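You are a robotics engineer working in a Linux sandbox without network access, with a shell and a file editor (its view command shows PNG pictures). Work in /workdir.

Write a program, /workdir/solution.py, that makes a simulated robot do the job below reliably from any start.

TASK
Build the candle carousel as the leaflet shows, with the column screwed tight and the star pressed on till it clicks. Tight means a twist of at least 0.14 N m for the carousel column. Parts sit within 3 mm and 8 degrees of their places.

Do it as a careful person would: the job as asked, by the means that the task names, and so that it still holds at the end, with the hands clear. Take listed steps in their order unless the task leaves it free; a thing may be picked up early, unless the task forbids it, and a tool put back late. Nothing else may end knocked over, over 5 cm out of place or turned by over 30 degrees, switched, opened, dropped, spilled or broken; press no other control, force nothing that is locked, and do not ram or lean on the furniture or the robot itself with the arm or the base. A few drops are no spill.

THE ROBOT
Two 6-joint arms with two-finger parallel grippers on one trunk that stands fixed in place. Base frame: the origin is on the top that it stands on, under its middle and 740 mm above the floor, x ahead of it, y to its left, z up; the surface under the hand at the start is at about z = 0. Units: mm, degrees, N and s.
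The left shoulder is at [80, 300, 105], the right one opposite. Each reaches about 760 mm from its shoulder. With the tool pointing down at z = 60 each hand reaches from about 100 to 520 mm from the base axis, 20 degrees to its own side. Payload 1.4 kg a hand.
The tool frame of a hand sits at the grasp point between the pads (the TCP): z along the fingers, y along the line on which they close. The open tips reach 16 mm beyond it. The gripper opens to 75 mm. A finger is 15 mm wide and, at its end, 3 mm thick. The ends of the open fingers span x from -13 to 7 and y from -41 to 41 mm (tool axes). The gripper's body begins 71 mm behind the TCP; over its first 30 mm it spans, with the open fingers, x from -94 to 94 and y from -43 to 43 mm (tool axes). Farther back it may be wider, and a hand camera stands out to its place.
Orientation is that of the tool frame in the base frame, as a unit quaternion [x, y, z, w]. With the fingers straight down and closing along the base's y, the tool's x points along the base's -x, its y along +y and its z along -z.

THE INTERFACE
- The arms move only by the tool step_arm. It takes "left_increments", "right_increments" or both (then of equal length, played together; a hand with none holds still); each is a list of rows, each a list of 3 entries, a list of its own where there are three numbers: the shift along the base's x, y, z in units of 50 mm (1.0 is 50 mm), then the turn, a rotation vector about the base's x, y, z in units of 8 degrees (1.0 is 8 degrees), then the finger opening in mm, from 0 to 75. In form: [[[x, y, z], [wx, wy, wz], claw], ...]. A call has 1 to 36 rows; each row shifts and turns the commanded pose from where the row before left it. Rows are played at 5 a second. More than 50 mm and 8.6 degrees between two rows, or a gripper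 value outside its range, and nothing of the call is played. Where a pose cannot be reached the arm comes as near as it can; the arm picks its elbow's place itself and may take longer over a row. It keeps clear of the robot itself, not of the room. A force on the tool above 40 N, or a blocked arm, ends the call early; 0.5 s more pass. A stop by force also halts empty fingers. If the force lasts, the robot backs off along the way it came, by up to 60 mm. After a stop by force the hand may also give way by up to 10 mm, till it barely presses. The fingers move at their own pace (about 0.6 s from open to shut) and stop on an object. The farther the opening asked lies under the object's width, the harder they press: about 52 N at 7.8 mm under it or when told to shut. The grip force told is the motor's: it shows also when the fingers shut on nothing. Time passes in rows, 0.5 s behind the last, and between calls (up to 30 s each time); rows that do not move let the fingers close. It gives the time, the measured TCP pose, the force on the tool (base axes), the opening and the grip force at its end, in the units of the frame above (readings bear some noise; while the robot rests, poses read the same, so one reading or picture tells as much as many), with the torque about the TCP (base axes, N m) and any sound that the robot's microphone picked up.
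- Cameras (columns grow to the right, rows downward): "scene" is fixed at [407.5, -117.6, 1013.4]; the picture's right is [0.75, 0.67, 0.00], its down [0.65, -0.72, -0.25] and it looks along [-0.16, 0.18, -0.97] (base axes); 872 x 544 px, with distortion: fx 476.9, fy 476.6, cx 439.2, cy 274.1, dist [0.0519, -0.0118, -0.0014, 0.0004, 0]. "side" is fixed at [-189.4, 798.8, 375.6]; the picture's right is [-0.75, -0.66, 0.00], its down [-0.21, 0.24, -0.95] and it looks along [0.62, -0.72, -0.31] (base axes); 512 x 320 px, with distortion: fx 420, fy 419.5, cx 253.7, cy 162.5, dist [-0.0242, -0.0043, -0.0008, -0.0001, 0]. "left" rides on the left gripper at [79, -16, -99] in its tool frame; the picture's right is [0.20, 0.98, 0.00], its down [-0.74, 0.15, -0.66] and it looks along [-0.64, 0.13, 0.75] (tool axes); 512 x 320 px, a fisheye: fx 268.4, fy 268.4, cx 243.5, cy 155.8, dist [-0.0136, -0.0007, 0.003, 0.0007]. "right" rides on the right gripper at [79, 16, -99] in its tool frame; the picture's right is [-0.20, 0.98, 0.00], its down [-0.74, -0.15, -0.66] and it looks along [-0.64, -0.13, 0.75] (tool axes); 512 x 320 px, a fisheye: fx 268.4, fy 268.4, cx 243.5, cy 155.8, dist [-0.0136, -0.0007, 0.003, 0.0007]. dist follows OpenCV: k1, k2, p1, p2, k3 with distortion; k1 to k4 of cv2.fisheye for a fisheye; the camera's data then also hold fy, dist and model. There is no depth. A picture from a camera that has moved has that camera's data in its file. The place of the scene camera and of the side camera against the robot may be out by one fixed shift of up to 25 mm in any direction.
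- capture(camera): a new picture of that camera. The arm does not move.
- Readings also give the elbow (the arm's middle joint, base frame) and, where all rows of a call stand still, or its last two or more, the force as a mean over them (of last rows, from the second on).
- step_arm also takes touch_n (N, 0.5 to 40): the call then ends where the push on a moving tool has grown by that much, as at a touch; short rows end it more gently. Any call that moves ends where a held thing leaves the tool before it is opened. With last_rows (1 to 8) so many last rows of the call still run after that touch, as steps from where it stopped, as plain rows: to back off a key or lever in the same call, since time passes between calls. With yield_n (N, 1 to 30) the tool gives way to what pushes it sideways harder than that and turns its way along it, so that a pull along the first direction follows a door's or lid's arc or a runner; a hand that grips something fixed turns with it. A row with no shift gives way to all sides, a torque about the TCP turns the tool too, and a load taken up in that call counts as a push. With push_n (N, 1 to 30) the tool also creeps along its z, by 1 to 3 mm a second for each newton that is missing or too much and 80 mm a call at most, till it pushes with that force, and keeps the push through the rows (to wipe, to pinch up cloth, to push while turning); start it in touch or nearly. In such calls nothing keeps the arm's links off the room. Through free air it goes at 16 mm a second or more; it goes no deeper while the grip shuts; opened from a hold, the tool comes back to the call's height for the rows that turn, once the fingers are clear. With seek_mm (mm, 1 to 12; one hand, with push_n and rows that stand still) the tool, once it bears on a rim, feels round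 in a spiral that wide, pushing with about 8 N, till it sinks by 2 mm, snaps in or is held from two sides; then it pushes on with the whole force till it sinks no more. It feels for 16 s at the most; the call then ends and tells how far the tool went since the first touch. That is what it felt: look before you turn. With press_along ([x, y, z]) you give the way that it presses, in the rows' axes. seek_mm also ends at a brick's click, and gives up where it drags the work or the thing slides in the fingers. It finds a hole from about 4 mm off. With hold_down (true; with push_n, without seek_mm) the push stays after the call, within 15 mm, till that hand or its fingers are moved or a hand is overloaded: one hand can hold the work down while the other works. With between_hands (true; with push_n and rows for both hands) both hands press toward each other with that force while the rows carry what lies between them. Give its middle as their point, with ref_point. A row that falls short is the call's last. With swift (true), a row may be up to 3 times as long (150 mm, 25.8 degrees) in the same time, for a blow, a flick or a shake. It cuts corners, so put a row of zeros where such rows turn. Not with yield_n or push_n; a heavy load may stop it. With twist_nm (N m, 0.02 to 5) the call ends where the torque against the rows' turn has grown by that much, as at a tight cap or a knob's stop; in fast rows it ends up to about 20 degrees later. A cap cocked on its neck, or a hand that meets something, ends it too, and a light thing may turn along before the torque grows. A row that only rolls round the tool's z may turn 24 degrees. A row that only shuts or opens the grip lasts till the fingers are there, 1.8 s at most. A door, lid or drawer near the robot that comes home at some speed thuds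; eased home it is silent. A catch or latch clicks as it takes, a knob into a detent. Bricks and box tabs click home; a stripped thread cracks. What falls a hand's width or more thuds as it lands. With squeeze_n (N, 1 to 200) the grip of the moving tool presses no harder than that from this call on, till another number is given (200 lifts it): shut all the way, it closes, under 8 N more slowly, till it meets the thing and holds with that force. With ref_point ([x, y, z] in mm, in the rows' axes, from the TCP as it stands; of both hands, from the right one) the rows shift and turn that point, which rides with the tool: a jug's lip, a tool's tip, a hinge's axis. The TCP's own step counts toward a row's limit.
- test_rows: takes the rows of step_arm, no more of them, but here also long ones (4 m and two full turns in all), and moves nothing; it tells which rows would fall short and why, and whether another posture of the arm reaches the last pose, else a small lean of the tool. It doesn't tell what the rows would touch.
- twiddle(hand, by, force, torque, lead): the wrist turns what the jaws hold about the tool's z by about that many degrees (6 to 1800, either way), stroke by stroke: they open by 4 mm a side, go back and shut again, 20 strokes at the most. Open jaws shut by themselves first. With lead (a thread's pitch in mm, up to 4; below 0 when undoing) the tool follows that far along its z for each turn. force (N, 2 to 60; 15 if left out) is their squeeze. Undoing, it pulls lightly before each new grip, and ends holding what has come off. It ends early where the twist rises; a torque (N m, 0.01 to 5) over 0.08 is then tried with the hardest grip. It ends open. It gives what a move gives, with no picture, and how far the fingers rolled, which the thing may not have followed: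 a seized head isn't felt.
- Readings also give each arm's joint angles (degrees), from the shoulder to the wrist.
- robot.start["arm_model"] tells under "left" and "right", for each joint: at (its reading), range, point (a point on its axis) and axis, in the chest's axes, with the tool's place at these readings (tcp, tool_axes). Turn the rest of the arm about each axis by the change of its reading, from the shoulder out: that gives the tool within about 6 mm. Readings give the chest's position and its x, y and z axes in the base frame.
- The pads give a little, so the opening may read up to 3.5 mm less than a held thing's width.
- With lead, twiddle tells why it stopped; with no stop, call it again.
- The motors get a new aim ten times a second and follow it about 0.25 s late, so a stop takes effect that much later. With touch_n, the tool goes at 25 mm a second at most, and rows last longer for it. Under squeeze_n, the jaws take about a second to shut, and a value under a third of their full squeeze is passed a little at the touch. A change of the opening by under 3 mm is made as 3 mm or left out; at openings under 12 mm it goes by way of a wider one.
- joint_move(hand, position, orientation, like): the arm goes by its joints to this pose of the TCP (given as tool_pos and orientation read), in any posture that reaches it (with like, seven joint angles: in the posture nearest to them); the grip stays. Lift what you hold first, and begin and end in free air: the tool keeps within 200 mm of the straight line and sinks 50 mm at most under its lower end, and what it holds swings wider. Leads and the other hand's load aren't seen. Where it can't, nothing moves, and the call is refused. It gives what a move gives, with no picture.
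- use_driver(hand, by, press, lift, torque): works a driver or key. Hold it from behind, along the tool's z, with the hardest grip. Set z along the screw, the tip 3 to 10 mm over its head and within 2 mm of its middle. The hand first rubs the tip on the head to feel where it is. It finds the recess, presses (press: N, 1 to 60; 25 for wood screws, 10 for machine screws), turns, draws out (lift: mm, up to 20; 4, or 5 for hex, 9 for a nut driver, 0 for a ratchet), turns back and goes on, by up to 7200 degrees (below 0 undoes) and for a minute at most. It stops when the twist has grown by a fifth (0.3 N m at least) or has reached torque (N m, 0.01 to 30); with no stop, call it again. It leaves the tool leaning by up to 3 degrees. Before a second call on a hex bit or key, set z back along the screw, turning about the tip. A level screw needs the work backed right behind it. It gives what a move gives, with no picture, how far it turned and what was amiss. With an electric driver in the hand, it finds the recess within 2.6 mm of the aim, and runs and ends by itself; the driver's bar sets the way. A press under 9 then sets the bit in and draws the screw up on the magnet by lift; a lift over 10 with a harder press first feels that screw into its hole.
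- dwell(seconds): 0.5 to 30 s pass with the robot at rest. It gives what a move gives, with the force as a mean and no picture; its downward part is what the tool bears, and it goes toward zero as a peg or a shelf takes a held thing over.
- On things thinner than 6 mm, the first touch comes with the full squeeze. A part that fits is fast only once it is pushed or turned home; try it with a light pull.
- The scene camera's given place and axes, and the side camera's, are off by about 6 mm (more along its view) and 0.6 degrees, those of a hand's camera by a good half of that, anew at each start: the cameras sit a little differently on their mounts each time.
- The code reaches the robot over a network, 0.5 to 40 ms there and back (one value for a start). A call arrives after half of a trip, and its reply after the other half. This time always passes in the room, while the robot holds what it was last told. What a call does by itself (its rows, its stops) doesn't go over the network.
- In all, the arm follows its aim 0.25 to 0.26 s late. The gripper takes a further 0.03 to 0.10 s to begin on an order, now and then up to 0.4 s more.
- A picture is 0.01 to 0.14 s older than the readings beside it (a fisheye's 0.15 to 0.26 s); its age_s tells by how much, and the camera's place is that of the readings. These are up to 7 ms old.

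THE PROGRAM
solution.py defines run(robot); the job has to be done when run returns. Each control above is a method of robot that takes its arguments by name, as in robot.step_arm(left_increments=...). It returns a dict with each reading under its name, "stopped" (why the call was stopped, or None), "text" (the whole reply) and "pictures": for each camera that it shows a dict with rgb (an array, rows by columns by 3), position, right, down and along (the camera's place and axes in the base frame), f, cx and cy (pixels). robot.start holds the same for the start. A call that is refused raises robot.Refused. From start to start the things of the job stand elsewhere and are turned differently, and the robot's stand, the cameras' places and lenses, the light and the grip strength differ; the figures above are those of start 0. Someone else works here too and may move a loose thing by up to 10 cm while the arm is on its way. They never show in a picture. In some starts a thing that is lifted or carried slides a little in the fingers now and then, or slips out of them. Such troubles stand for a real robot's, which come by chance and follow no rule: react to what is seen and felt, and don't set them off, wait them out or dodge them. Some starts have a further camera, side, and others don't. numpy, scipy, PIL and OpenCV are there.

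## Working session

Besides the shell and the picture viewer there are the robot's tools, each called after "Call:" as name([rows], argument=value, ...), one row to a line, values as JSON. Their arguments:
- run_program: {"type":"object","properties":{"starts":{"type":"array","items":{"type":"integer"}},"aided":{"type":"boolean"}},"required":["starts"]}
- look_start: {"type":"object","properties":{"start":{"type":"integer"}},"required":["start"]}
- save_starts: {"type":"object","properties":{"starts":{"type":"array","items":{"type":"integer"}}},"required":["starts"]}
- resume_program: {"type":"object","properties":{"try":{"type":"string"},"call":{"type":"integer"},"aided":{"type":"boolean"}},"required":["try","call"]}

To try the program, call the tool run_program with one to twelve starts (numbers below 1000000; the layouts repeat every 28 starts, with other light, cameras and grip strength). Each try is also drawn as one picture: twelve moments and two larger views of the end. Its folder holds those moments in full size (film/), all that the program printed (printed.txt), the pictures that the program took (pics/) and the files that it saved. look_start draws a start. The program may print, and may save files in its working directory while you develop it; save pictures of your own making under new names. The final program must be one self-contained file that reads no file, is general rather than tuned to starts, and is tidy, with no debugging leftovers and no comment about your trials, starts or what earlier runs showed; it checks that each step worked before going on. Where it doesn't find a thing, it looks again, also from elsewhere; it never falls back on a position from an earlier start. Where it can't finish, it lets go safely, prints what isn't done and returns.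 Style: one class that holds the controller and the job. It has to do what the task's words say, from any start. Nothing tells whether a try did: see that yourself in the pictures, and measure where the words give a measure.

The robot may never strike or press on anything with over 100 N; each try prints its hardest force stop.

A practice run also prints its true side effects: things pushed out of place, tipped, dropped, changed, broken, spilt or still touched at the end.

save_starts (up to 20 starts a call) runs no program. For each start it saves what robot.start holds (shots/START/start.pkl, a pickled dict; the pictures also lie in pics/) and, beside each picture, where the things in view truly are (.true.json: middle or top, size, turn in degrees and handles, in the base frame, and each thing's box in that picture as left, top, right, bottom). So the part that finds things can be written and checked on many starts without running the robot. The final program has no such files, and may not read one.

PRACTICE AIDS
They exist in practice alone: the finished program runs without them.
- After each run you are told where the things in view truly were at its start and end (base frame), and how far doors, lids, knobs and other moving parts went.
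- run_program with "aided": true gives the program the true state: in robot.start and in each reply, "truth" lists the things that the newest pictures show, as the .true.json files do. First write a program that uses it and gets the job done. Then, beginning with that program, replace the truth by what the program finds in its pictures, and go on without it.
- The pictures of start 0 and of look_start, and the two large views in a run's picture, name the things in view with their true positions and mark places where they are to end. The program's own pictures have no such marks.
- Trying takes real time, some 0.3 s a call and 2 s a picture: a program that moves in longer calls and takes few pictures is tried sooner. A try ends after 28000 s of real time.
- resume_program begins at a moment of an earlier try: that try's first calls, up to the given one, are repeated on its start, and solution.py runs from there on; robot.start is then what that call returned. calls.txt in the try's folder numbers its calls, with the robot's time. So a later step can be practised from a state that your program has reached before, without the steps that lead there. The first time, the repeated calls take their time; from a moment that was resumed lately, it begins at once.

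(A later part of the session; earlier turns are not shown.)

```bash
cd /workdir; cat src/a_*.py src/b_*.py
```

```text
"""Builds the candle carousel with two soft arms, guided by their cameras.

Every part has an edge model. One Kalman filter holds the poses of the parts, the mounts of the
cameras and the errors of the arms, and every picture updates it. One hand brings a part while the
other watches from the side, so that the part is lined up with its seat before it is lowered.
Units: mm, degrees, N.
"""
import re
from contextlib import suppress
from itertools import product
from types import SimpleNamespace as Record

import cv2
import numpy as np
from scipy.sparse.csgraph import dijkstra
from scipy.spatial import ConvexHull, cKDTree
from scipy.spatial.transform import Rotation

RAD = np.pi / 180
UP = np.array([0.0, 0.0, 1.0])


# ---------------------------------------------------------------- rigid motions

def rot(vector):
    """Rotation matrices of rotation vectors."""
    vector = np.asarray(vector, float) * RAD
    if vector.ndim == 1:
        return cv2.Rodrigues(vector)[0]
    return Rotation.from_rotvec(vector.reshape(-1, 3)).as_matrix().reshape(vector.shape + (3,))


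def rotvec(R):
    return Rotation.from_matrix(R).as_rotvec() / RAD


def frame(position=(0, 0, 0), R=np.eye(3)):
    position = np.asarray(position, float)
    T = np.zeros(np.broadcast_shapes(position.shape[:-1], R.shape[:-2]) + (4, 4))
    T[..., :3, :3], T[..., :3, 3], T[..., 3, 3] = R, position, 1
    return T


def turn(angles, axis=UP):
    """Frames turned about an axis through the origin."""
    return frame(R=rot(np.multiply.outer(np.asarray(angles, float), axis)))


def inv(T):
    R = np.swapaxes(T[..., :3, :3], -1, -2)
    return frame(-(R @ T[..., :3, 3:])[..., 0], R)


def carry(T, points):
    """Points of a frame (or of several), given in its parent."""
    points = np.asarray(points, float)
    moved = np.atleast_2d(points) @ np.swapaxes(T[..., :3, :3], -1, -2) + T[..., None, :3, 3]
    return moved[..., 0, :] if points.ndim == 1 else moved


def nudge(T, change):
    """A frame shifted, and turned about its own origin, in its parent's axes."""
    return frame(T[:3, 3] + change[:3], rot(change[3:]) @ T[:3, :3])


def norm(v):
    return np.linalg.norm(v, axis=-1)


def unit(v):
    return v / np.maximum(norm(v), 1e-9)[..., None]


def skew(v):
    return np.array([[0, -v[2], v[1]], [v[2], 0, -v[0]], [-v[1], v[0], 0]])


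def angle(axis, a, b):
    """The angle from a to b about an axis."""
    return np.arctan2(np.cross(a, b) @ axis, np.sum(a * b, -1) - (a @ axis) * (b @ axis)) / RAD


def swing(a, b):
    """The least rotation that turns the direction a into b."""
    normal = np.cross(a, b)
    return rot(unit(normal) * np.arctan2(norm(normal), a @ b) / RAD)


def wrap(angles, period=360):
    return (angles + period / 2) % period - period / 2


def spread(counts):
    """For items cut into so many pieces: each piece's item and its place in it, from 0 to 1."""
    counts = np.maximum(counts, 1).astype(int)
    item = np.repeat(np.arange(len(counts)), counts)
    return item, (np.arange(len(item)) - (np.cumsum(counts) - counts)[item] + 0.5) / counts[item]


def grid(*axes):
    return np.stack(np.meshgrid(*axes, indexing="ij"), -1).reshape(-1, len(axes)).astype(float)


# ---------------------------------------------------------------- shapes and their edges

def shape(lathes=(), plates=(), blocks=(), lines=()):
    """A body of upright turned profiles (x, y, [(r, z), ...]) and plates (outline, thickness).

    Blocks (clouds of corners) only hide what is behind them, and lines (a, b) are only seen.
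    """
    cones, rings, skin = [], [], []
    lines, blocks = [(a, b, (0, 0, 0)) for a, b in lines], list(blocks)
    for x, y, profile in lathes:
        P = np.array(profile, float)
        normals = unit(np.diff(P, axis=0))[:, ::-1] * [1, -1]
        cones += [[x, y, *a, *b, *n] for a, b, n in zip(P, P[1:], normals)]
        corners = unit(np.vstack([normals[:1], normals]) + np.vstack([normals, normals[-1:]]))
        rings += [[x, y, *p, *n] for p, n in zip(P, corners) if p[0] > 0]
        i, t = spread(norm(np.diff(P, axis=0)) / 7 + 0.5)
        r, z = np.vstack([P, P[i] + t[:, None] * (P[i + 1] - P[i])]).T
        i, t = spread(r + 3)
        skin.append(np.c_[x + r[i] * np.cos(2 * np.pi * t), y + r[i] * np.sin(2 * np.pi * t), z[i]])
    for outline, thick in plates:
        P, thick = np.array(outline, float), np.array(thick, float)
        middle = P.mean(0)
        for a, b in zip(P, np.roll(P, -1, 0)):
            out = unit(np.cross(b - a, thick))
            out *= np.sign(out @ (a - middle))
            lines.append((a + thick, b + thick, unit(out + unit(thick))))
            if norm(thick) > 2:
                lines += [(a, b, unit(out - unit(thick))), (a, a + thick, unit(a - middle))]
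            corners = np.array([a, b, middle] if len(P) == 10 else P)
            if len(P) == 10 or (a == P[0]).all():
                blocks.append(np.vstack([corners, corners + thick]))
    lines = np.array(lines, float).reshape(-1, 3, 3)
    i, t = spread(norm(lines[:, 1] - lines[:, 0]) / 7 + 1)
    skin = np.vstack(skin + [lines[:, 0], lines[i, 0] + t[:, None] * (lines[i, 1] - lines[i, 0])])
    bounds = np.vstack([skin] + blocks)
    middle = (bounds.min(0) + bounds.max(0)) / 2
    return Record(cones=np.reshape(cones, (-1, 8)), rings=np.reshape(rings, (-1, 6)), lines=lines,
                  hulls=[np.unique(ConvexHull(b).equations.round(5), axis=0) for b in blocks],
                  skin=skin, middle=middle, radius=norm(bounds - middle).max())


def hidden(body, eye, points):
    """Which points the body hides from the eye (all in the body's frame)."""
    ray = points - eye
    along = np.clip(ray @ (body.middle - eye) / np.sum(ray * ray, 1), 0, 1)
    near = norm(eye + along[:, None] * ray - body.middle) < body.radius
    if not near.any():
        return near
    ray, hit = ray[near], False
    if len(body.cones):
        x, y, r0, z0, r1, z1 = body.cones[:, :6].T
        rise = np.where(abs(z1 - z0) < 0.02, 0.02, z1 - z0)
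        slope = (r1 - r0) / rise
        ex, ey, k0, k1 = eye[0] - x, eye[1] - y, r0 + slope * (eye[2] - z0), slope * ray[:, 2:]
        a = ray[:, :1] ** 2 + ray[:, 1:2] ** 2 - k1 ** 2 + 1e-9
        b = ex * ray[:, :1] + ey * ray[:, 1:2] - k0 * k1
        square = b * b - a * (ex ** 2 + ey ** 2 - k0 ** 2)
        root = np.sqrt(np.maximum(square, 0))
        for t in ((-b - root) / a, (-b + root) / a):
            u = (eye[2] + t * ray[:, 2:] - z0) / rise
            hit = hit | ((square > 0) & (t > 0) & (t < 1) & (u >= 0) & (u <= 1)).any(1)
    for planes in body.hulls:
        speed = ray @ planes[:, :3].T + 1e-9
        t = -(planes[:, :3] @ eye + planes[:, 3]) / speed
        enter, leave = np.where(speed < 0, t, 0).max(1), np.where(speed > 0, t, 1).min(1)
        hit = hit | (np.maximum(enter, 0) < np.minimum(leave, 1))
    near[near] = hit
    return near


def outline(body, eye, step):
    """Points, tangents and outward normals of the body's creases and of its contour from the eye."""
    edges = []
    if len(body.rings):
        i, t = spread(np.maximum(2 * np.pi * body.rings[:, 2] / step, 4))
        x, y, r, z, nr, nz = body.rings[i].T
        c, s = np.cos(2 * np.pi * t), np.sin(2 * np.pi * t)
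        edges.append(([x + r * c, y + r * s, z], [-s, c, 0 * s], [nr * c, nr * s, nz]))
        x, y, r0, z0, r1, z1, nr, nz = body.cones[body.cones[:, 6] > 0.01].T
        ex, ey, dr, dz = eye[0] - x, eye[1] - y, r1 - r0, z1 - z0
        graze = (nr * r0 - nz * (eye[2] - z0)) / nr / (np.hypot(ex, ey) + 1e-6)
        seen = np.flatnonzero(abs(graze) < 1)
        i, t = spread(np.round(np.hypot(dr, dz)[seen] / step))
        i = seen[i]
        for side in (-1, 1):
            bearing = np.arctan2(ey, ex)[i] + side * np.arccos(graze[i])
            c, s, r = np.cos(bearing), np.sin(bearing), r0[i] + t * dr[i]
            edges.append(([x[i] + r * c, y[i] + r * s, z0[i] + t * dz[i]],
                          [dr[i] * c, dr[i] * s, dz[i]], [nr[i] * c, nr[i] * s, nz[i]]))
    if len(body.lines):
        a, b, normal = body.lines.transpose(1, 0, 2)
        i, t = spread(np.round(norm(b - a) / step))
        edges.append(((a[i] + t[:, None] * (b - a)[i]).T, (b - a)[i].T, normal[i].T))
    points, tangents, normals = np.concatenate(edges, axis=2).transpose(0, 2, 1)
    return points, unit(tangents), normals


# ---------------------------------------------------------------- pictures

def project(picture, points):
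    """The pixels of points given in the camera's frame."""
    x, y, z = np.moveaxis(points, -1, 0)
    k = picture["dist"]
    if picture["model"] == "fisheye":
        r = np.hypot(x, y) + 1e-9
        t = np.arctan2(r, z)
        t2 = np.minimum(t * t, 2)
        scale = t * (1 + t2 * (k[0] + t2 * (k[1] + t2 * (k[2] + t2 * k[3])))) / r
        a, b = x * scale, y * scale
    else:
        x, y = x / np.maximum(z, 1), y / np.maximum(z, 1)
        r2 = np.minimum(x * x + y * y, 2)
        scale = 1 + r2 * (k[0] + r2 * (k[1] + r2 * k[4]))
        a = x * scale + 2 * k[2] * x * y + k[3] * (r2 + 2 * x * x)
        b = y * scale + 2 * k[3] * x * y + k[2] * (r2 + 2 * y * y)
    return np.stack([picture["f"] * a + picture["cx"], picture["fy"] * b + picture["cy"]], -1)


def inside(picture, pixels, border=4):
    return ((pixels > border) & (pixels < np.array(picture["rgb"].shape[1::-1]) - border - 1)).all(-1)


def match(image, pixels, normals, reach):
    """For each edge point: how far along its normal the likeliest edge lies, and how clear it is."""
    offsets = np.arange(-np.ceil(2.5 * reach + 1), np.ceil(2.5 * reach + 1) + 0.1, 0.5)
    strip = 0
    for side in (-1, 0, 1):
        spots = (pixels + side * normals[:, ::-1] * [1, -1])[:, None] + offsets[:, None] * normals[:, None]
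        strip = strip + cv2.remap(image, spots.astype(np.float32), None, cv2.INTER_LINEAR,
                                  borderMode=cv2.BORDER_REPLICATE) / 3
    slope = norm(strip[:, 3:] - strip[:, :-3])
    a, b, c = slope[:, :-2], slope[:, 1:-1], slope[:, 2:]
    peak = (b >= a) & (b > c)
    place = offsets[2:-3] + 0.25 + 0.25 * (a - c) / np.minimum(a - 2 * b + c, -1e-6) * peak
    clear = peak * b * b / (b * b + 20 ** 2)
    best = np.arange(len(b)), (clear * b ** 0.3 * np.exp(-0.5 * (place / reach) ** 2)).argmax(1)
    return place[best], clear[best] * np.exp(-0.25 * (place[best] / reach) ** 2)


def edge_maps(image):
    """How clearly each pixel lies on an edge, for twelve directions of its normal."""
    gx, gy = (cv2.Sobel(image, cv2.CV_32F, *order, scale=1 / 8) for order in ((1, 0), (0, 1)))
    xx, yy, xy = (gx * gx).sum(2), (gy * gy).sum(2), (gx * gy).sum(2)
    maps = []
    for direction in np.arange(12) * np.pi / 12:
        c, s = float(np.cos(direction)), float(np.sin(direction))
        across = c * c * xx + s * s * yy + 2 * c * s * xy
        maps.append(cv2.GaussianBlur((across / (xx + yy + 1e-3)) ** 5 * across / (across + 64), (0, 0), 1.3))
    return np.array(maps)


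def paints(rgb):
    """Which pixels have the colour of which material; brass is told from wood by the picture's own wood."""
    hue, tint, light = cv2.split(cv2.cvtColor(cv2.GaussianBlur(rgb.astype(np.float32) / 255, (0, 0), 0.7), cv2.COLOR_RGB2HSV))
    blue = (abs(hue - 220) < 28) & (tint > 0.25) & (light > 0.12)
    warm = (abs(hue - 40) < 25) & (tint > 0.25) & (light > 0.15)
    dull = warm & (tint < 0.62)
    yellower, deeper = (hue - np.median(hue[dull]), tint - np.median(tint[dull])) if dull.any() else (hue, tint)
    wood = (yellower < 6) & (abs(deeper - 0.03) < 0.19) | (yellower < -1) & (deeper < 0.33)
    wood &= cv2.morphologyEx(blue.astype(np.uint8), cv2.MORPH_CLOSE, np.ones((31, 31))) == 0
    pale = (tint < 0.25) * np.clip(light * 2.5, 0, 1)
    return {"blue": blue * 1.0, "silver": pale, "paper": np.maximum(pale * light, warm & ~wood),
            "brass": np.maximum(warm * np.where(wood, 0.15, 1), pale * np.clip(5 * light - 3.7, 0, 0.8)),
            "green": (abs(hue - 150) < 35) * (tint > 0.2) * 1.0, "red": (abs(wrap(hue + 3)) < 13) * (tint > 0.55) * 1.0}


def sample(image, pixels, beyond):
    """The image's values at pixels, and a given value beyond its border."""
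    u, v = np.moveaxis(pixels + 1.5, -1, 0).astype(int)
    return np.pad(image, 1, constant_values=beyond)[v.clip(0, len(image) + 1), u.clip(0, image.shape[1] + 1)]


def peaks(ratings, places, count, apart):
    """The indices of the best ratings whose places lie apart."""
    ratings, found = ratings.copy(), []
    while len(found) < count and np.isfinite(ratings).any():
        found.append(ratings.argmax())
        ratings[norm(places - places[found[-1]]) < apart] = -np.inf
    return found


# ---------------------------------------------------------------- the arms

def chain(arm, q):
    """How far each of the six links has moved from its place at zero angles."""
    q = np.asarray(q, float)[..., None, None] * RAD
    R = np.eye(3) + np.sin(q) * arm.skews + (1 - np.cos(q)) * arm.skews @ arm.skews
    links = frame(arm.points - (R @ arm.points[..., None])[..., 0], R)
    for i in range(1, 6):
        links[..., i, :, :] = links[..., i - 1, :, :] @ links[..., i, :, :]
    return links


def forward(arm, q):
    """The tool's pose, and a point on each joint's axis and its direction."""
    links = chain(arm, q)
    R = links[..., :3, :3]
    return (links[..., 5, :, :] @ arm.tool, (R @ arm.points[..., None])[..., 0] + links[..., :3, 3],
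            (R @ arm.axes[..., None])[..., 0])


def inverse(arm, T):
    """The joint angles of tool poses, elbow up; the elbow's is out of range where they are too far."""
    P, A = arm.points, arm.axes

    def turned(joint, angles, v):
        return (rot(angles[..., None] * A[joint]) @ v[..., None])[..., 0]

    centre = P[5] + A[5] * ((P[4] - P[5]) @ A[5])
    motion = T @ inv(arm.tool)
    wrist = carry(motion, centre) - P[0]
    q0 = angle(A[0], np.array([1.0, 0, 0]), wrist)
    roll = turned(0, -q0, motion[..., :3, :3] @ A[5])
    q4 = np.arccos(np.clip(roll @ A[5], -1, 1)) / RAD
    pitch = angle(A[1], turned(4, q4, A[5]), roll)
    span = turned(0, -q0, wrist) + P[0] - P[1] - turned(1, pitch, centre - P[3])
    upper, lower = P[2] - P[1], P[3] - P[2]
    cosine = (norm(span) ** 2 - upper @ upper - lower @ lower) / (2 * norm(upper) * norm(lower))
    q2 = np.arccos(np.clip(cosine, -1, 1)) / RAD - angle(A[1], upper, lower)
    q1 = angle(A[1], upper + turned(2, q2, lower), span)
    across = turned(4, -q4, turned(1, -pitch, turned(0, -q0, motion[..., :3, :3] @ A[4])))
    return np.stack([q0, q1, np.where(cosine < 0.95, q2, -90), wrap(pitch - q1 - q2), q4,
                     angle(A[5], A[4], across)], -1)


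def jacobian(arm, q, point):
    """How a point riding with the tool shifts and turns for one degree of each joint."""
    _, points, axes = forward(arm, q)
    return np.vstack([np.cross(axes, point - points).T * RAD, axes.T])


def loads(arm, q):
    """Roughly the torques (N m) that the arm's weight puts on its joints."""
    tool, points, axes = forward(arm, q)
    masses = ((1, 1.3, points[..., 1:3, :].mean(-2)), (2, 1.0, points[..., 2:4, :].mean(-2)),
              (3, 0.5, points[..., 4, :]), (5, 0.9, carry(tool, (-40, 0, -110))))
    return sum((np.arange(6) <= link) * np.sum(np.cross(UP, at[..., None, :] - points) * axes, -1) * mass / 102
               for link, mass, at in masses)


def arm_from(model, chest):
    """An arm's geometry at zero angles, in the base frame."""
    real = [0, 1, 3, 4, 5, 6]
    u, _, v = np.linalg.svd(np.transpose(model["tool_axes"]))
    axes = unit(np.array(model["axis"])[real])
    arm = Record(points=np.array(model["point"])[real] + chest, axes=axes,
                 skews=np.array([skew(a) for a in axes]), tool=frame(np.add(model["tcp"], chest), u @ v))
    tool, points, axes = forward(arm, -np.array(model["at"])[real])
    return Record(points=points, axes=axes, skews=np.array([skew(a) for a in axes]), tool=tool,
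                  limits=np.minimum(np.array(model["range"], float)[real].T, (180, 180, 154, 180, 180, 180)))


# ---------------------------------------------------------------- the hand

FINGER_EDGES = (((5.2, 0.42, 16.37), (6.44, 2.53, 14.89), (6.67, 7.37, -12.56), (6.74, 24.85, -54.47),
                 (6.51, 24.97, -61.84), (6.1, 4.5, -61.61)),
                ((4.98, 0.56, 16.05), (6.5, 2.47, 14.92), (6.24, 7.46, -11.51), (6.06, 23.16, -48.85),
                 (4.49, 24.98, -62.42)))
FINGER_BACKS = (((-9.49, 0.07, 13.43), (-53.83, 2.3, -45)), ((-6.83, 0.3, 14.69), (-56.31, 2.09, -45)))
FINGER_BALLS = np.array([(x, y, z, r) for xs, y, z, r in (
    ((3, -4), 1.5, 12.5, 3.8), ((1.5, -10), 2.5, 3, 5.5), ((0, -10, -20), 3.5, -8, 7), ((-2, -16, -31), 6, -22, 9),
    ((-4, -24, -44), 9, -38, 12), ((-7, -30, -52, -72), 12, -60, 15)) for x in xs])
PALM_BALLS = np.array([(x, y, -88, 24) for x in (-74, -44, -14) for y in (-27, 0, 27)]
                      + [(-44, 0, -125, 35), (-44, 0, -166, 36)])
CAMERA_BALLS = np.array([(82, 16, -102, 14), (58, 14, -106, 8), (38, 12, -108, 8), (18, 10, -110, 8)])
MOUNTS = {"left": frame((79, -16.25, -99.7), rot((-34.33, -27.97, 74.69))),
          "right": frame((78.8, 16.25, -98.8), rot((-29.51, -36.21, 96.8)))}
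PAD = np.array([0.0, 0.0, 12.0])
FRICTION = np.array([0.3, 0.75, 0.65, 0.6, 0.4, 0.4])
STIFFNESS = np.array([1.4, 1.4, 1.4, 0.175, 0.175, 0.175])  # N m a degree
SCATTER = np.array([0.15, 0.22, 0.28, 0.22, 0.16, 0.16])
BACKLASH = np.array([0.17, 0.09, 0.1, 0.12, 0.15, 0.15])


def gripper(side, opening):
    """The fingers and the palm, with the edges that the hand's own camera sees of them."""
    lines, blocks = [], [grid((-94, 8), (-48, 48), (-61, -101)), grid((-76, -12), (-32, 32), (-101, -200))]
    for sign, edge, back in zip((side, -side), FINGER_EDGES, FINGER_BACKS):
        def placed(points):
            return (np.array(points) + (0, opening / 2, 0)) * (1, sign, 1)
        lines += zip(placed(edge), placed(edge[1:]))
        if sign != side or opening > 44:
            lines += zip(placed([edge[0], back[0]]), placed(back))
        waist = grid((7.5, -31), (-0.7, 8.5), (-12,))
        blocks += [placed(np.vstack([waist, grid((7.5, -9.5), (-0.7, 3.5), (17,))])),
                   placed(np.vstack([waist, grid((7.5, -82), (0, 26), (-72,)), grid((7.5, -62), (26,), (-50,))]))]
    return shape(blocks=blocks, lines=lines)


def pointing(azimuth, tilt):
    """The tool pointing down, then tilted forward, then turned to an azimuth."""
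    return turn(azimuth) @ turn(180 - np.asarray(tilt), (0, 1, 0))


# ---------------------------------------------------------------- the things

def polar(radius, bearing):
    return radius * np.cos(bearing * RAD), radius * np.sin(bearing * RAD)


def tube(outer, height):
    return 0, 0, [(4.3, 0), (outer, 0), (outer, height), (4.3, height), (4.3, 0)]


def slab(x, y, thick):
    return [(-x, -y, 0), (x, -y, 0), (x, y, 0), (-x, y, 0)], (0, 0, thick)


def vane(bearing):
    R = rot((0, 0, bearing)) @ rot((25, 0, 0))
    corners = np.array([(9, -3, 0), (56, -13, 0), (62, 0, 0), (56, 13, 0), (9, 3, 0)])
    return corners @ R.T + (0, 0, 6.6), 0.8 * R[:, 2]


def kind(paint, body, period=15, hold=None, width=None, rests=(0,)):
    """period: the turn after which it looks the same (15 for round things); hold: the lowest height that a
    finger may take; width: between the pads; rests: the tilts in which it can lie, the likeliest first."""
    return Record(paint=paint, body=body, period=period, hold=hold, width=width, rests=rests)


def unspun(kind, T, like):
    """The pose T of a thing, turned about its own axis as near to another pose as its symmetry allows."""
    spin = angle(T[:3, 2], T[:3, 0], like[:3, 0])
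    return T @ turn(spin if kind.period == 15 else spin - wrap(spin, kind.period))


CUPS = [polar(62, bearing) for bearing in (45, 135, 225, 315)]
STAR = shape([(0, 0, [(4, 0), (9, 0), (9, 14), (3.6, 23), (0, 23)])],
             [([(x, -2.2, 30.7 + z) for k in range(10) for z, x in [polar(7.6 if k % 2 else 17.3, 36 * k)]], (0, 4.4, 0))])
MAT = [(np.sign(x) * 376 + x, np.sign(y) * 126 + y, 0)
       for x, y in (polar(24, corner + part) for corner in (0, 90, 180, 270) for part in (1, 30, 60, 89))]
CLEAR, FAINT = 0.4, 0.3  # shares of a thing's edges that are seen where it is
DITHER = 1.3 * np.array([(0, 0), (0, 0), (-1, 0), (1, 0), (0, 1), (0, -1), (-2, 0), (2, 0), (-1, 1), (-1, -1), (1, 1), (1, -1)])
HOLES = (-66, -22, 22, 66)
NOWHERE = frame((0, 0, -9000))
KINDS = {
    "mat": kind("blue", shape(plates=[(np.add(MAT, (0, 0, 7.5)), (0, 0, 0.5))]), 180),
    "dish": kind("brass", shape(
        [(0, 0, [(0, 0), (79.6, 0), (86.1, 13.2), (82.9, 13.2), (79, 8.1), (18, 8.1), (15, 14.1), (3.9, 14.1),
                 (3.9, 25), (2.9, 26), (0, 26)])]
        + [(x, y, [(11.4, 8.2), (11.4, 26.2), (9.6, 26.2), (8, 23.9), (8, 8.1)]) for x, y in CUPS]), 90),
    "leaflet": kind("paper", shape(plates=[([(-210, -96, 0), (210, -96, 0), (210, 59, 265), (-210, 59, 265)], (0, -0.5, 0.3))]), 360),
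    "rack": kind("brass", shape(
        [(x, 0, [(14, 4.4), (14, 20), (9.8, 20), (9.8, 4.4)]) for x in HOLES], [slab(85, 24, 4.4)]), 180),
    "candle": kind("red", shape(
        [(0, 0, [(0, 0), (7.5, 0), (7.5, 68), (2.5, 76), (0, 76)])]), hold=46, width=15, rests=(0, 90)),
    "wheel": kind("brass", shape([tube(10, 24)], [vane(45 * k) for k in range(8)]), 45, hold=12, width=20),
    "yoke": kind("brass", shape(
        [tube(11, 20)] + [(x, 0, [(4.7, 3.1), (4.7, 17.7), (2.1, 17.7), (2.1, 27.7), (0.8, 29), (0, 29)]) for x in (-50, 50)],
        [slab(56, 6, 3.1)]), 180, hold=6.5, width=22, rests=(0, 90)),
    "column": kind("brass", shape(
        [(0, 0, [(0, 0), (14, 0), (14, 14), (7.7, 22.7), (7.7, 49.7), (12.5, 56.3), (12.5, 87.5), (8.7, 95.6),
                 (8.7, 100), (3.8, 100), (3.8, 176.3), (2.2, 178), (0, 178)])]), hold=72, width=25, rests=(0, 91)),
    "star": kind("brass", STAR, 180, hold=-6, width=18, rests=(100, 0)),
    "star by its faces": kind("brass", STAR, 180, hold=25.5, width=6, rests=(100, 0)),
    "bell": kind("silver", shape(
        [(0, 0, [(0, 0), (19, 0), (15.2, 9.5), (7, 14), (7, 24), (2.5, 24), (2.5, 5)])]), hold=15, width=14, rests=(0, 117)),
    "collar": kind("green", shape([tube(9, 22)]), hold=7, width=18, rests=(0, 90)),
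}
TILTS = np.array([-90.0, -78, -66, -20, -10, 0, 10, 20, 28, 35, 42, 50, 58, 66, 74, 82, 90])


def grips(kind):
    """Tool poses in a part's frame, with the pads on its axis, by tilt and by azimuth."""
    drop = np.maximum(6.5 * np.sin(TILTS * RAD), -7.5 * np.sin(TILTS * RAD)) + 4 * np.cos(TILTS * RAD)
    return (frame(np.outer(kind.hold + drop, UP))[:, None] @ pointing(np.arange(0, 360, 15)[None], TILTS[:, None])
            @ frame(-PAD))


def fitting(kind):
    """Which grips have room for the hand round the part, and let the fingers shut on its hold alone."""
    finger = FINGER_BALLS + (0, kind.width / 2 + 9, 0, 0)
    balls = np.vstack([finger, finger * (1, -1, 1, 1), PALM_BALLS])
    room = (cKDTree(kind.body.skin).query(carry(grips(kind), balls[:, :3]))[0] - balls[:, 3]).min(-1)
    x, y, z = np.moveaxis(carry(inv(grips(kind)), kind.body.skin), -1, 0)
    caught = (abs(y) > kind.width / 2 + 0.7) & (z < 16) & (x < 6.5) & (x > 0.78 * z - 20)
    return (room > 1.5) & ~caught.any(-1)


def seat_on(host, poses, entry, mouth=0.0, tilts=(-20, 25, 90)):
    """Where a part belongs on its host: any of some poses. entry: how far it is lowered from the first touch;
    mouth: how high in the part that touch is; tilts: the least, the best and the greatest of the hand."""
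    costs = np.where((TILTS >= tilts[0]) & (TILTS <= tilts[2]), ((TILTS - tilts[1]) / 35) ** 2, np.inf)
    return Record(host=host, poses=np.reshape(poses, (-1, 4, 4)), entry=entry, mouth=mouth, above=entry + mouth + 13,
                  tilt_costs=costs)
```

```bash
cd /workdir; cat src/c_*.py src/d_*.py
```

```text
class CarouselBuilder:
    """The controller and the job."""

    def __init__(self, robot):
        self.robot = robot
        self.covariance = np.zeros((0, 0))
        self.things, self.fastened = [], []
        self.clicks, self.troubles, self.dice = 0, 0, np.random.default_rng(0)
        self.hands = self.left, self.right = self.add_hand("left"), self.add_hand("right")
        self.read(robot.start)
        for hand in self.hands:
            hand.aim = forward(hand.arm, hand.q)[0]
        picture = robot.start["pictures"]["scene"]
        u, _, v = np.linalg.svd(np.transpose([picture["right"], picture["down"], picture["along"]]))
        self.scene = self.add_node("scene", None, frame(picture["position"], u @ v), (15, 15, 15, 0.6, 0.6, 0.6))
        self.mat, self.dish, self.leaflet, self.rack = map(self.add_thing, ("mat", "dish", "leaflet", "rack"))
        self.candles = [self.add_thing("candle", self.rack, frame((x, 0, 4.6))) for x in HOLES]
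        self.wheel, self.star, self.collar, *self.bells, self.yoke, self.column = map(
            self.add_thing, ("wheel", "star", "collar", "bell", "bell", "yoke", "column"))

    # ------------------------------------------------------------ what is believed

    def add_states(self, spreads):
        count = len(self.covariance)
        self.covariance = np.pad(self.covariance, (0, len(spreads)))
        slots = np.arange(count, len(self.covariance))
        self.covariance[slots, slots] = np.square(spreads)
        return slots

    def add_node(self, name, parent, local, spreads, kind=None):
        """A frame that hangs on a parent frame, with an uncertain pose."""
        return Record(name=name, parent=parent, local=local, slots=self.add_states(spreads), kind=kind, arm=None)

    def add_hand(self, name):
        """An arm: its base and tool frames, and its joints' offsets, sag and backlash are uncertain."""
        start = self.robot.start
        arm = arm_from(start["arm_model"][name], np.array(start["chest position"]))
        base = self.add_node(name + " base", None, np.eye(4), np.ones(6))
        self.loosen(base, (3, 3, 3, 0.4, 0.4, 0.4), arm.points[0], afresh=True)
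        hand = self.add_node(name + " hand", base, np.eye(4), (1, 1, 1, 1, 1, 1))
        hand.arm, hand.side, hand.sign = arm, name, np.sign(arm.points[0, 1])
        hand.errors = np.zeros((3, 6))
        hand.error_slots = self.add_states(np.r_[np.full(6, 2.0), np.full(6, 0.25), BACKLASH])
        hand.eye = self.add_node(name, hand, MOUNTS[name], (4, 4, 4, 0.35, 0.35, 0.35))
        hand.lag = np.c_[np.zeros((6, 2)), FRICTION]
        hand.lag_doubt = np.tile(np.diag(np.square((0.5, 0.15, 0.15))), (6, 1, 1))
        hand.q, hand.held, hand.opening, hand.refused = None, None, 75.0, []
        return hand

    def add_thing(self, kind, parent=None, local=NOWHERE):
        """lost: its place is not known; seat: where it is to be mounted."""
        number = sum(thing.kind is KINDS[kind] for thing in self.things)
        thing = self.add_node(f"{kind} {number + 1}" if number else kind, parent, local, (1, 1, 0.3, 1, 1, 1), KINDS[kind])
        thing.lost, thing.seat, thing.attempts, thing.misses = parent is None, None, 0, 0
        self.things.append(thing)
        return thing

    def loosen(self, node, spreads, pivot=None, afresh=False):
        """Adds to the uncertainty of a node's pose, turning about a pivot in its parent's frame."""
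        lever = np.eye(6)
        if pivot is not None:
            lever[:3, 3:] = skew(pivot - node.local[:3, 3]) * RAD
        if afresh:
            self.covariance[node.slots] = self.covariance[:, node.slots] = 0
        self.covariance[np.ix_(node.slots, node.slots)] += lever * np.square(spreads) @ lever.T

    def locate(self, node, change):
        """A node's pose after a change of the state, and the twist that each state gives it."""
        if node is None:
            return np.eye(4), np.zeros((6, len(change)))
        T, twists = self.locate(node.parent, change)
        if node.arm:
            offset, sag, play = node.errors + change[node.error_slots].reshape(3, 6)
            tool, points, axes = forward(node.arm, node.q + offset + sag * node.loads + play)
            axes = axes @ T[:3, :3].T
            joints = np.vstack([np.cross(carry(T, points), axes).T * RAD, axes.T])
            twists[:, node.error_slots] = np.hstack([joints, joints * node.loads, joints])
            T = T @ tool
        R = T[:3, :3]
        T = T @ nudge(node.local, change[node.slots])
        twists[:3, node.slots[:3]] = twists[3:, node.slots[3:]] = R
        twists[:3, node.slots[3:]] = skew(T[:3, 3]) @ R * RAD
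        return T, twists

    def pose(self, node):
        return self.locate(node, np.zeros(len(self.covariance)))[0]

    def attach(self, thing, parent, pose):
        thing.parent, thing.local = parent, inv(self.pose(parent)) @ pose

    def rides_on(self, thing, node):
        return thing is not None and (thing is node or self.rides_on(thing.parent, node))

    def read(self, reply):
        """Takes over the arms' readings. A joint that has moved may have taken up its backlash anew."""
        for hand in self.hands:
            q = np.delete(reply[hand.side + "_joint angles"], 2)
            tool = forward(hand.arm, q)[0]
            R = Rotation.from_quat(reply[hand.side + "_orientation"]).as_matrix()
            miss = np.r_[reply[hand.side + "_tool_pos"] - tool[:3, 3], rotvec(R @ tool[:3, :3].T)]
            J = jacobian(hand.arm, q, tool[:3, 3])
            q = q + np.linalg.solve(J.T @ J + 3 * np.eye(6), J.T @ miss)
            if hand.q is not None:
                kept, slots = np.exp(-abs(q - hand.q) / 1.0), hand.error_slots[12:]
                hand.errors[2] *= kept
                self.covariance[slots] *= kept[:, None]
                self.covariance[:, slots] *= kept
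                self.covariance[slots, slots] += (1 - kept ** 2) * BACKLASH ** 2
            hand.q, hand.loads = q, loads(hand.arm, q)
            hand.gap, hand.force = reply[hand.side + "_opening"], np.array(reply[hand.side + "_contact_force"])
            hand.torque = np.array(reply[hand.side + "_torque"])
        return reply

    # ------------------------------------------------------------ seeing

    def view(self, eye, picture=None):
        picture = picture or self.robot.capture(camera=eye.name)["pictures"][eye.name]
        image = cv2.GaussianBlur(255 * (picture["rgb"].astype(np.float32) / 255) ** 0.8, (0, 0), 0.6)
        return Record(eye=eye, picture=picture, image=image, maps=None, open=np.ones(image.shape[:2], bool),
                      grippers={hand.name: gripper(-hand.sign, hand.gap) for hand in self.hands})

    def screens(self, view, change):
        """The bodies that can hide others, each with its node and pose."""
        return [(node, node.kind.body if node.kind else view.grippers[node.name], self.locate(node, change)[0])
                for node in [*self.hands, *self.things]
                if node is not self.mat and (node.kind or view.eye is not self.scene)]

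    def edges(self, view, camera, node, T, screens, spacing=3.0):
        """The points and tangents of a node's edges that the camera should see when it is at T."""
        body = node.kind.body if node.kind else view.grippers[node.name]
        eye = carry(inv(T), camera[:3, 3])
        distance = max(norm(eye - body.middle), 60)
        points, tangents, normals = outline(body, eye, spacing * distance / view.picture["f"])
        local = carry(inv(camera) @ T, points)
        pixels = project(view.picture, local)
        seen = inside(view.picture, pixels) & sample(view.open, pixels, False) & (local[:, 2] > 0.45 * norm(local))
        probes = points + 0.12 * normals
        for other, screen, at in [(None, body, T)] + [s for s in screens if s[0] is not node] if node.kind else []:
            M = inv(at) @ T
            seen[seen] = ~hidden(screen, carry(M, eye), carry(M, probes[seen]))
        return carry(T, points[seen]), tangents[seen] @ T[:3, :3].T

    @staticmethod
    def imaged(view, camera, points, tangents):
        """The pixels and normals of edge points, and how the pixels follow the points."""
        local = carry(inv(camera), points)
        pixels = project(view.picture, local[:, None] + np.vstack([np.zeros(3), 0.01 * camera[:3, :3]]))
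        flow = (pixels[:, 1:] - pixels[:, :1]) / 0.01
        return pixels[:, 0], unit(np.einsum("nk,nkj->nj", tangents, flow))[:, ::-1] * [1, -1], flow

    def refine(self, views, nodes, change=None, reach=6.0, rounds=6):
        """Fits the state to the edges in the views; it changes nothing."""
        prior = np.linalg.inv(self.covariance)
        change = np.zeros(len(prior)) if change is None else change.copy()
        edges, reaches = {}, {}
        for step in range(rounds):
            information, pull, tally = prior.copy(), -prior @ change, {node.name: np.zeros(2) for node in nodes}
            placed = {node.name: self.locate(node, change) for node in nodes}
            for view in views:
                camera, camera_twists = self.locate(view.eye, change)
                screens = self.screens(view, change) if step in (0, rounds - 3) else None
                for node in nodes:
                    key, (T, twists) = (view.eye.name, node.name), placed[node.name]
                    if screens is not None:
                        points, tangents = self.edges(view, camera, node, T, screens)
                        edges[key] = carry(inv(T), points), tangents @ T[:3, :3]
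                    if len(edges[key][0]) < 6:
                        continue
                    points, twists = carry(T, edges[key][0]), twists - camera_twists
                    pixels, normals, flow = self.imaged(view, camera, points, edges[key][1] @ T[:3, :3].T)
                    slope = np.einsum("nkj,nj->nk", flow, normals)
                    J = np.c_[slope, np.cross(points, slope) * RAD]
                    doubt = np.sqrt(np.mean(np.sum(J @ (twists @ self.covariance @ twists.T) * J, 1)))
                    within = reaches.setdefault(key, np.clip(2 * doubt, 1.5, reach)) ** max(1 - step / (rounds - 2), 0)
                    offset, clear = match(view.image, pixels, normals, within)
                    weight = clear / (1 + (offset / 0.6 / within) ** 2) / (1.2 * within ** 2) / (1 + clear.sum() / 150)
                    information += twists.T @ (J.T * weight @ J) @ twists
                    pull += twists.T @ (J.T @ (weight * offset))
                    tally[node.name] += clear @ (abs(offset) < 0.9), len(offset)
            change += np.linalg.solve(information, pull)
        return Record(change=change, information=information, surprise=change @ prior @ change,
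                      scores={name: hits / max(count, 20) for name, (hits, count) in tally.items()},
                      counts={name: count for name, (_, count) in tally.items()})

    def accept(self, fit):
        for hand in self.hands:
            hand.errors += fit.change[hand.error_slots].reshape(3, 6)
        for node in [self.scene, *self.things] + [n for hand in self.hands for n in (hand, hand.parent, hand.eye)]:
            node.local = nudge(node.local, fit.change[node.slots])
        covariance = np.linalg.inv(fit.information)
        self.covariance = (covariance + covariance.T) / 2

    def scan(self, view, node, T, changes, pivot=None, screens=()):
        """How well the picture's edges bear out each small change of a node's pose T."""
        if view.maps is None:
            view.maps = edge_maps(view.image)
        camera = self.pose(view.eye)
        points, tangents = self.edges(view, camera, node, T, screens)
        if len(points) < 12:
            return np.zeros(len(changes))
        chosen = np.linspace(0, len(points) - 1, min(len(points), 90)).astype(int)
        pixels, normals, flow = self.imaged(view, camera, points[chosen], tangents[chosen])
        levers = points[chosen] - (T[:3, 3] if pivot is None else pivot)
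        flow = np.concatenate([flow, np.cross(levers[:, :, None], flow, axis=1) * RAD], 1).astype(np.float32)
        u, v = ((changes.astype(np.float32) @ flow[..., k].T + (pixels[:, k] + 0.5).astype(np.float32)).astype(np.int32)
                for k in (0, 1))
        direction = np.round(np.arctan2(normals[:, 1], normals[:, 0]) / np.pi * 12).astype(int) % 12
        _, height, width = view.maps.shape
        return view.maps[direction, v.clip(0, height - 1), u.clip(0, width - 1)].mean(1)

    def regain(self, views, node, spreads, pivot, axes=np.eye(3)):
        """Searches round a node's pose, turning it about a pivot of its own, and returns the best fit."""
        dice, still = np.random.default_rng(0), np.zeros(len(self.covariance))
        screens, poses = [self.screens(view, still) for view in views], [self.pose(node)]
        for count, scale, kept in ((40000, 1, 8), (4000, 0.3, 5), (2000, 0.1, 3)):
            rated = []
            for T in poses:
                changes = ((dice.normal(size=(count, 6)) * spreads * scale).reshape(-1, 3) @ axes.T).reshape(-1, 6)
                changes[0], at = 0, carry(T, pivot)
                ratings = sum(self.scan(view, node, T, changes, at, hiding) for view, hiding in zip(views, screens))
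                rated += [(ratings[i], nudge(frame(at), changes[i]) @ frame(-at) @ T)
                          for i in peaks(ratings, changes, kept if scale == 1 else 1, 7)]
            poses = [T for _, T in sorted(rated, key=lambda entry: -entry[0])[:kept]]
        fits = []
        for moved in inv(self.pose(node.parent)) @ np.array(poses):
            moved = unspun(node.kind, moved, node.local)
            change = still.copy()
            change[node.slots] = np.r_[moved[:3, 3] - node.local[:3, 3], rotvec(moved[:3, :3] @ node.local[:3, :3].T)]
            fits.append(self.refine(views, [node], change, 3.0, 7))
        return max(fits, key=lambda fit: fit.scores[node.name])

    def observe(self, views, *wanted):
        """Updates the state from the wanted things and those around them; tells which wanted ones are amiss.

        The last one has to be in view; the others count only if they are.
        """
        eyes = np.array([self.pose(view.eye)[:3, 3] for view in views])
        nodes = list(wanted)
        for thing in self.things:
            near = norm(eyes - self.pose(thing)[:3, 3]).min() < 380
            if thing not in wanted and (near or thing is self.mat) and thing is not self.leaflet and not thing.lost:
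                nodes.append(thing)
            if thing.parent is None:
                self.loosen(thing, (0.1, 0.1, 0.01, 0.01, 0.01, 0.05))
        fit = self.refine(views, nodes)
        built = [node.name for node in nodes if self.rides_on(node, self.dish) and node is not wanted[-1]]
        firm = sum((fit.scores[name] - 0.36) * fit.counts[name] for name in built) > 0
        seen = [node for node in nodes if fit.scores[node.name] > (0.2 if firm and node.name in built else CLEAR)]
< truncated lines 250-278 >
...entres), np.r_[own[:, 3], np.full(len(links), 43.0)]

    def other(self, hand):
        return self.right if hand is self.left else self.left

    def load(self, hand):
        return hand.held and (hand.held, hand.held.local)

    def surroundings(self, hand, without=(), other_at=None):
        """What a hand has to keep clear of: the things, the mast and the other arm at some angles."""
        skins = [carry(self.pose(thing), thing.kind.body.skin) for thing in self.things
                 if thing.parent not in self.hands and thing is not self.mat and thing not in without]
        other = self.other(hand)
        centres, radii = self.balls(other, np.atleast_2d(other.q if other_at is None else other_at), 75, self.load(other))
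        kept = (radii > 11) | (np.arange(len(radii)) % 8 == 0)
        robot = np.c_[centres[:, kept].reshape(-1, 3), np.tile(radii[kept], len(centres)) + 18]
        return Record(tree=cKDTree(np.vstack(skins)), robot=robot, mat=inv(self.pose(self.mat)))

    @staticmethod
    def room(around, centres, radii):
        """The distance of each ball from the things and the robot, and from the table or the mat."""
        things = around.tree.query(centres, distance_upper_bound=85)[0]
        mast = norm(centres[..., :2]) - 55
        flat = centres.reshape(-1, 3)
        squares = np.sum(flat ** 2, 1)[:, None] - 2 * flat @ around.robot[:, :3].T + np.sum(around.robot[:, :3] ** 2, 1)
        robot = (np.sqrt(abs(squares)) - around.robot[:, 3]).min(1).reshape(things.shape)
        beyond = abs(carry(around.mat, centres) - (0, 0, 4)) - (400, 150, 4)
        ground = np.minimum(centres[..., 2], norm(np.maximum(beyond, 0)) + np.minimum(beyond.max(-1), 0))
        return np.minimum(np.minimum(things, robot), mast) - radii, ground - radii

    def clearance(self, hand, q, around, opening=None, load=None, low=False):
        """The least room round the arm at some angles. With low, the fingers may all but touch the table."""
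        centres, radii = self.balls(hand, q, opening, load)
        things, ground = self.room(around, centres[:, :-13], radii[:-13])
        elbow = self.room(around, centres[:, -10:], radii[-10:])[0]
        own = norm(centres[:, :-13, None] - centres[:, None, -13:-8]).min(2) - radii[:-13] - 55
        ground = ground * np.where(low & (radii[:-13] < 10), 4, 1)
        return np.min([things.min(1), ground.min(1), elbow.min(1), own.min(1)], 0)

    @staticmethod
    def slack(hand, q):
        """How far the joints are from their limits, and from postures that the robot has refused."""
        limits = np.minimum(q - hand.arm.limits[0], hand.arm.limits[1] - q).min(-1)
        return np.min([limits] + [abs(q - posture).max(-1) - 6 for posture in hand.refused], 0)

    def strain(self, hand, poses, around, opening=None, load=None, low=False, wish=14.0):
        """The cost of each row of tool poses: infinite if one is out of reach or touches something."""
        q = self.angles(hand, poses)
        slack = self.slack(hand, q).min(-1)
        costs, fit = np.full(slack.shape, np.inf), slack > 3.5
        if fit.any():
            room = self.clearance(hand, q[fit].reshape(-1, 6), around, opening, load, low).reshape(fit.sum(), -1).min(1)
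            wrist = np.sum(((q[fit][:, 0, 4:] - (90, 0)) / (45, 130)) ** 2, 1)
            costs[fit] = np.where(room > 2.5, np.maximum(1 - room / wish, 0) ** 2 * 6 + 8 / slack[fit] + wrist, np.inf)
        return costs

    def varied(self, costs):
        """Costs with some chance in them after a trouble, so that the next attempt goes another way."""
        return costs + self.dice.uniform(0, min(self.troubles, 3), costs.shape)

    def way(self, hand, a, b, step):
        """Angles from a to b, so close that no part of the hand goes more than a step between them."""
        moved = norm(np.diff(self.balls(hand, np.linspace(a, b, 4))[0], axis=0)).sum(0).max()
        return np.linspace(a, b, int(max(moved / step, abs(b - a).max() / 6)) + 2)

    def waypoints(self, hand, ends):
        """Joint angles worth passing: drawn back or lifted from either end, folded up, and strewn between."""
        dice = np.random.default_rng(0)
        lift, back = grid((0, 35, 80, 140), (0, 45, 100))[1:].T
        drawn = frame(np.outer(lift, UP)) @ forward(hand.arm, ends)[0][:, None] @ frame(-np.outer(back, UP))
        folded = np.c_[np.linspace(*ends[:, 0], 3), np.tile(self.folded(hand)[1:], (3, 1))]
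        between = ends[0] + dice.uniform(-0.5, 1.5, (130, 1)).clip(0, 1) * (ends[1] - ends[0])
        strewn = between + dice.uniform(0.2, 1.2, (130, 1)) * dice.normal((0, -22, -4, 6, 0, 0), (14, 20, 16, 18, 6, 10), (130, 6))
        points = np.vstack([inverse(hand.arm, drawn).reshape(-1, 6), folded, strewn])
        return points[self.slack(hand, points) > 4]

    def route(self, hand, goal):
        """Corners of a free way in joint space from where the hand is to a goal, if there is one."""
        around, load, ends = self.surroundings(hand), self.load(hand), np.array([hand.q, goal])
        tight, tips = self.clearance(hand, ends, around, load=load), forward(hand.arm, ends)[0][:, :3, 3]

        def clear(q, margin):
            away = norm(forward(hand.arm, q)[0][:, None, :3, 3] - tips)
            return self.clearance(hand, q, around, load=load) > np.minimum((tight - 2 + margin / 150 * away).min(1), margin)

        points = self.waypoints(hand, ends)
        for margin in (22, 10):
            nodes = np.vstack([ends, points[clear(points, margin)]])
            lengths, passed = norm((nodes[:, None] - nodes) * (6, 6, 5, 3, 2, 1)) + 25, set()
            for _ in range(150):
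                before, path = dijkstra(lengths, indices=1, return_predecessors=True)[1], [0]
                while path[-1] > 1 or len(path) == 1:
                    path.append(before[path[-1]])
                if path[-1] < 0:
                    break
                for a, b in zip(path, path[1:]):
                    if (a, b) not in passed and not all(
                            clear(self.way(hand, nodes[a], nodes[b], step), margin).all() for step in (60, 10)):
                        lengths[a, b] = lengths[b, a] = np.inf
                        lengths[[node for node in (a, b) if node > 1]] += 30
                        break
                    passed.add((a, b))
                else:
                    return nodes[path]
        return None

    # ------------------------------------------------------------ moving

    def play(self, hand, commands, **options):
        """Sends commanded joint angles as rows; returns why it stopped, if it did."""
        rows = []
        for T in forward(hand.arm, np.array(commands))[0]:
            shift, spin = T[:3, 3] - hand.aim[:3, 3], rotvec(T[:3, :3] @ hand.aim[:3, :3].T)
            count = int(max(norm(shift) / 48, norm(spin) / 8.4)) + 1
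            rows += [[(shift / count / 50).tolist(), (spin / count / 8).tolist(), float(hand.opening)]] * count
            hand.aim = T
        for first in range(0, len(rows), 36):
            reply = self.read(self.robot.step_arm(**{hand.side + "_increments": rows[first:first + 36]}, **options))
            self.clicks += len(re.findall("heard.*(click|snap)", reply["text"]))
            if reply["stopped"] or any("out of reach" in key for key in reply):
                hand.aim = forward(hand.arm, hand.q)[0]
                return reply["stopped"] or "out of reach"
        return None

    def follow(self, hand, path, extra=0.0, free=True, **options):
        """Takes the joints along a path, leading each by its sag and friction, and then lets the lead go."""
        start, path = hand.q, np.array([hand.q, *path])
        offset, sag, friction = hand.lag.T
        rests = path - offset - sag * loads(hand.arm, path)
        heading, commands = np.zeros(6), []
        for step, rest in zip(np.diff(path, axis=0), rests[1:]):
            heading = np.where(abs(step) > 0.01, np.sign(step), heading)
            if not commands:
                commands.append(rests[0] + heading * friction * 0.8)
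            commands.append(rest + heading * (friction + extra))
        stopped = self.play(hand, np.clip(commands + [commands[-1], rests[-1]], *hand.arm.limits), **options)
        miss = hand.q - path[-1]
        if stopped == "out of reach" and abs(miss).max() > 1.5:
            hand.refused.append(path[-1])
        if free and (stopped not in (None, "out of reach") or abs(miss).max() > 4):
            raise RuntimeError(f"the {hand.name} was held up: {stopped}")
        if free and not stopped:
            self.learn_lag(hand, path[-1] - start, heading, miss - heading * extra)
        return stopped

    @staticmethod
    def learn_lag(hand, moved, heading, miss):
        """Updates each joint's offset, sag and friction from how far it came to rest off its aim."""
        hand.lag_doubt[:, 0, 0] += min(0.008 * norm(moved), 0.3) ** 2 + 0.05 ** 2
        hand.lag_doubt[:, 2, 2] += min(0.002 * norm(moved), 0.05) ** 2
        H = np.c_[np.ones(6), hand.loads, -heading]
        PH = np.einsum("jab,jb->ja", hand.lag_doubt, H)
        gain = PH / (np.sum(PH * H, 1) + SCATTER ** 2)[:, None] * (abs(moved) > 0.3)[:, None]
        hand.lag += gain * miss.clip(-1.2, 1.2)[:, None]
        hand.lag_doubt -= gain[:, :, None] * PH[:, None]
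        hand.lag[:, 0] += 0.4 * miss * (heading == 0)

    def travel(self, hand, goal):
        """Goes round everything to some joint angles."""
        if abs(goal - hand.q).max() < 1.5:
            return
        corners, path = self.route(hand, goal), []
        if corners is None:
            raise RuntimeError(f"no free way for the {hand.name}")
        for a, b in zip(corners, corners[1:]):
            t = np.linspace(0, 1, len(self.way(hand, a, b, 32)) + 1)[1:, None]
            path += list(a + (b - a) * (t - np.sin(2 * np.pi * t) / 9))
        self.follow(hand, path)

    def slide(self, hand, T, step=8.0, **options):
        """Takes the hand straight to a pose."""
        start = self.pose(hand)
        change = np.r_[T[:3, 3] - start[:3, 3], rotvec(T[:3, :3] @ start[:3, :3].T)]
        count = int(max(norm(change[:3]) / step, norm(change[3:]) / 5)) + 2
        path = self.angles(hand, np.array([nudge(start, change * t) for t in np.linspace(0, 1, count + 1)[1:]]))
        if self.slack(hand, path[-1]) < 0:
            raise RuntimeError(f"out of the {hand.name}'s reach")
        return self.follow(hand, path, **options)

    def trim(self, hand, goal, point, weights, tries=8):
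        """Steps single joints till the weighted error of a point in the hand is under 1 in every row.

        A joint moves in jumps and sticks again a little off its aim, so as few are moved as will do.
        Returns whether it had to move.
        """
        extra, choices = np.zeros(6), grid(*[(0, 1)] * 6)[1:]
        for attempt in range(tries):
            J = weights @ jacobian(hand.arm, hand.q, carry(forward(hand.arm, hand.q)[0], point))
            error = J @ (goal - hand.q)
            if abs(error).max() < 1:
                return attempt > 0
            used = J * choices[:, None]
            across = np.swapaxes(used, 1, 2)
            steps = np.linalg.solve(across @ used + 0.05 * np.eye(6), (across @ error)[..., None])[..., 0]
            steps = np.sign(steps) * np.maximum(abs(steps), 0.32) * choices
            costs = np.sum((error - steps @ J.T) ** 2, 1) + 0.4 * choices @ np.sum((J * SCATTER) ** 2, 0)
            if abs(error[:3]).max() < 1 and costs.min() > error @ error:
                return attempt > 0
            step, before = steps[costs.argmin()], hand.q
            self.follow(hand, before + np.outer((1 / 2, 1), step), extra)
            extra = np.where((step != 0) & ((hand.q - before) * np.sign(step) < 0.1), extra + 0.12, 0)
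        return True

    def press(self, hand, point, forces, done):
        """Bears straight down at a point of the hand with one force after another, till a test is passed.

        Each joint is led by as much as it gives under its share, so that the hand keeps its attitude.
        """
        offset, sag, friction = hand.lag.T
        rest = hand.q - offset - sag * hand.loads
        levers = jacobian(hand.arm, hand.q, carry(forward(hand.arm, hand.q)[0], point))[2] / RAD / 1000
        for force in forces:
            lead = -levers * force / STIFFNESS
            command = np.clip(rest + lead + np.clip(lead, -friction, friction) / 2, *hand.arm.limits + [[1], [-1]])
            if done() or self.play(hand, [command] * 2):
                return

    def grip(self, hand, opening, **options):
        hand.opening = opening
        rows = [[[0, 0, 0], [0, 0, 0], float(opening)]] * (1 if opening else 4)
        self.read(self.robot.step_arm(**{hand.side + "_increments": rows}, **options))

    def stand_off(self, hand, goal):
        """Goes to some joint angles in free air; empty fingers then open wide, out of the camera's way."""
        self.travel(hand, goal)
        if not hand.held and hand.opening < 75:
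            self.grip(hand, 75)

    @staticmethod
    def folded(hand, outward=15):
        return np.array([outward * hand.sign * np.sign(hand.arm.axes[0, 2]), -42, 100, 70, 90, 0])

    def park(self, hand, outward=15):
        """Folds an arm up and turns it away from the work."""
        self.stand_off(hand, self.folded(hand, outward))

    def watch(self, hand, target, distances, elevations, across=None, worker_at=None, without=()):
        """Brings a hand's camera to a place with a free view of a point, if so wished across a direction.

        Tells whether there is such a place.
        """
        towards = target - hand.arm.points[0]
        bearing = np.arctan2(towards[1], towards[0]) / RAD
        distance, elevation, azimuth = grid(distances, elevations, bearing + np.arange(-75, 76, 15)).T
        sights = (turn(azimuth) @ turn(elevation, (0, 1, 0)))[:, :3, 0]
        poses = pointing(azimuth - 8 * hand.sign, 60 - elevation)
        poses[:, :3, 3] = target - distance[:, None] * sights - poses[:, :3, :3] @ hand.eye.local[:3, 3]
        costs = self.strain(hand, poses[:, None], self.surroundings(hand, other_at=worker_at), 75, wish=35)
        around = self.surroundings(hand, without, worker_at)
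        around.robot = around.robot[around.robot[:, 3] > 29] - (0, 0, 0, 18)
        rays = target - sights[:, None] * np.arange(25, 200, 8)[:, None]
        costs += np.maximum(12 - self.room(around, rays, 0)[0].min(1), 0) / 2
        costs += abs(distance - distances[0]) / 50 + abs(elevation - elevations[0]) / 25
        if across is not None:
            costs += 6 * (unit(sights[:, :2]) @ unit(across[:2])) ** 2
        for index in np.argsort(self.varied(costs))[:min(np.isfinite(costs).sum(), 12):3]:
            goal = self.angles(hand, poses[index])
            if self.route(hand, goal) is not None:
                self.stand_off(hand, goal)
                return True
        return False
```

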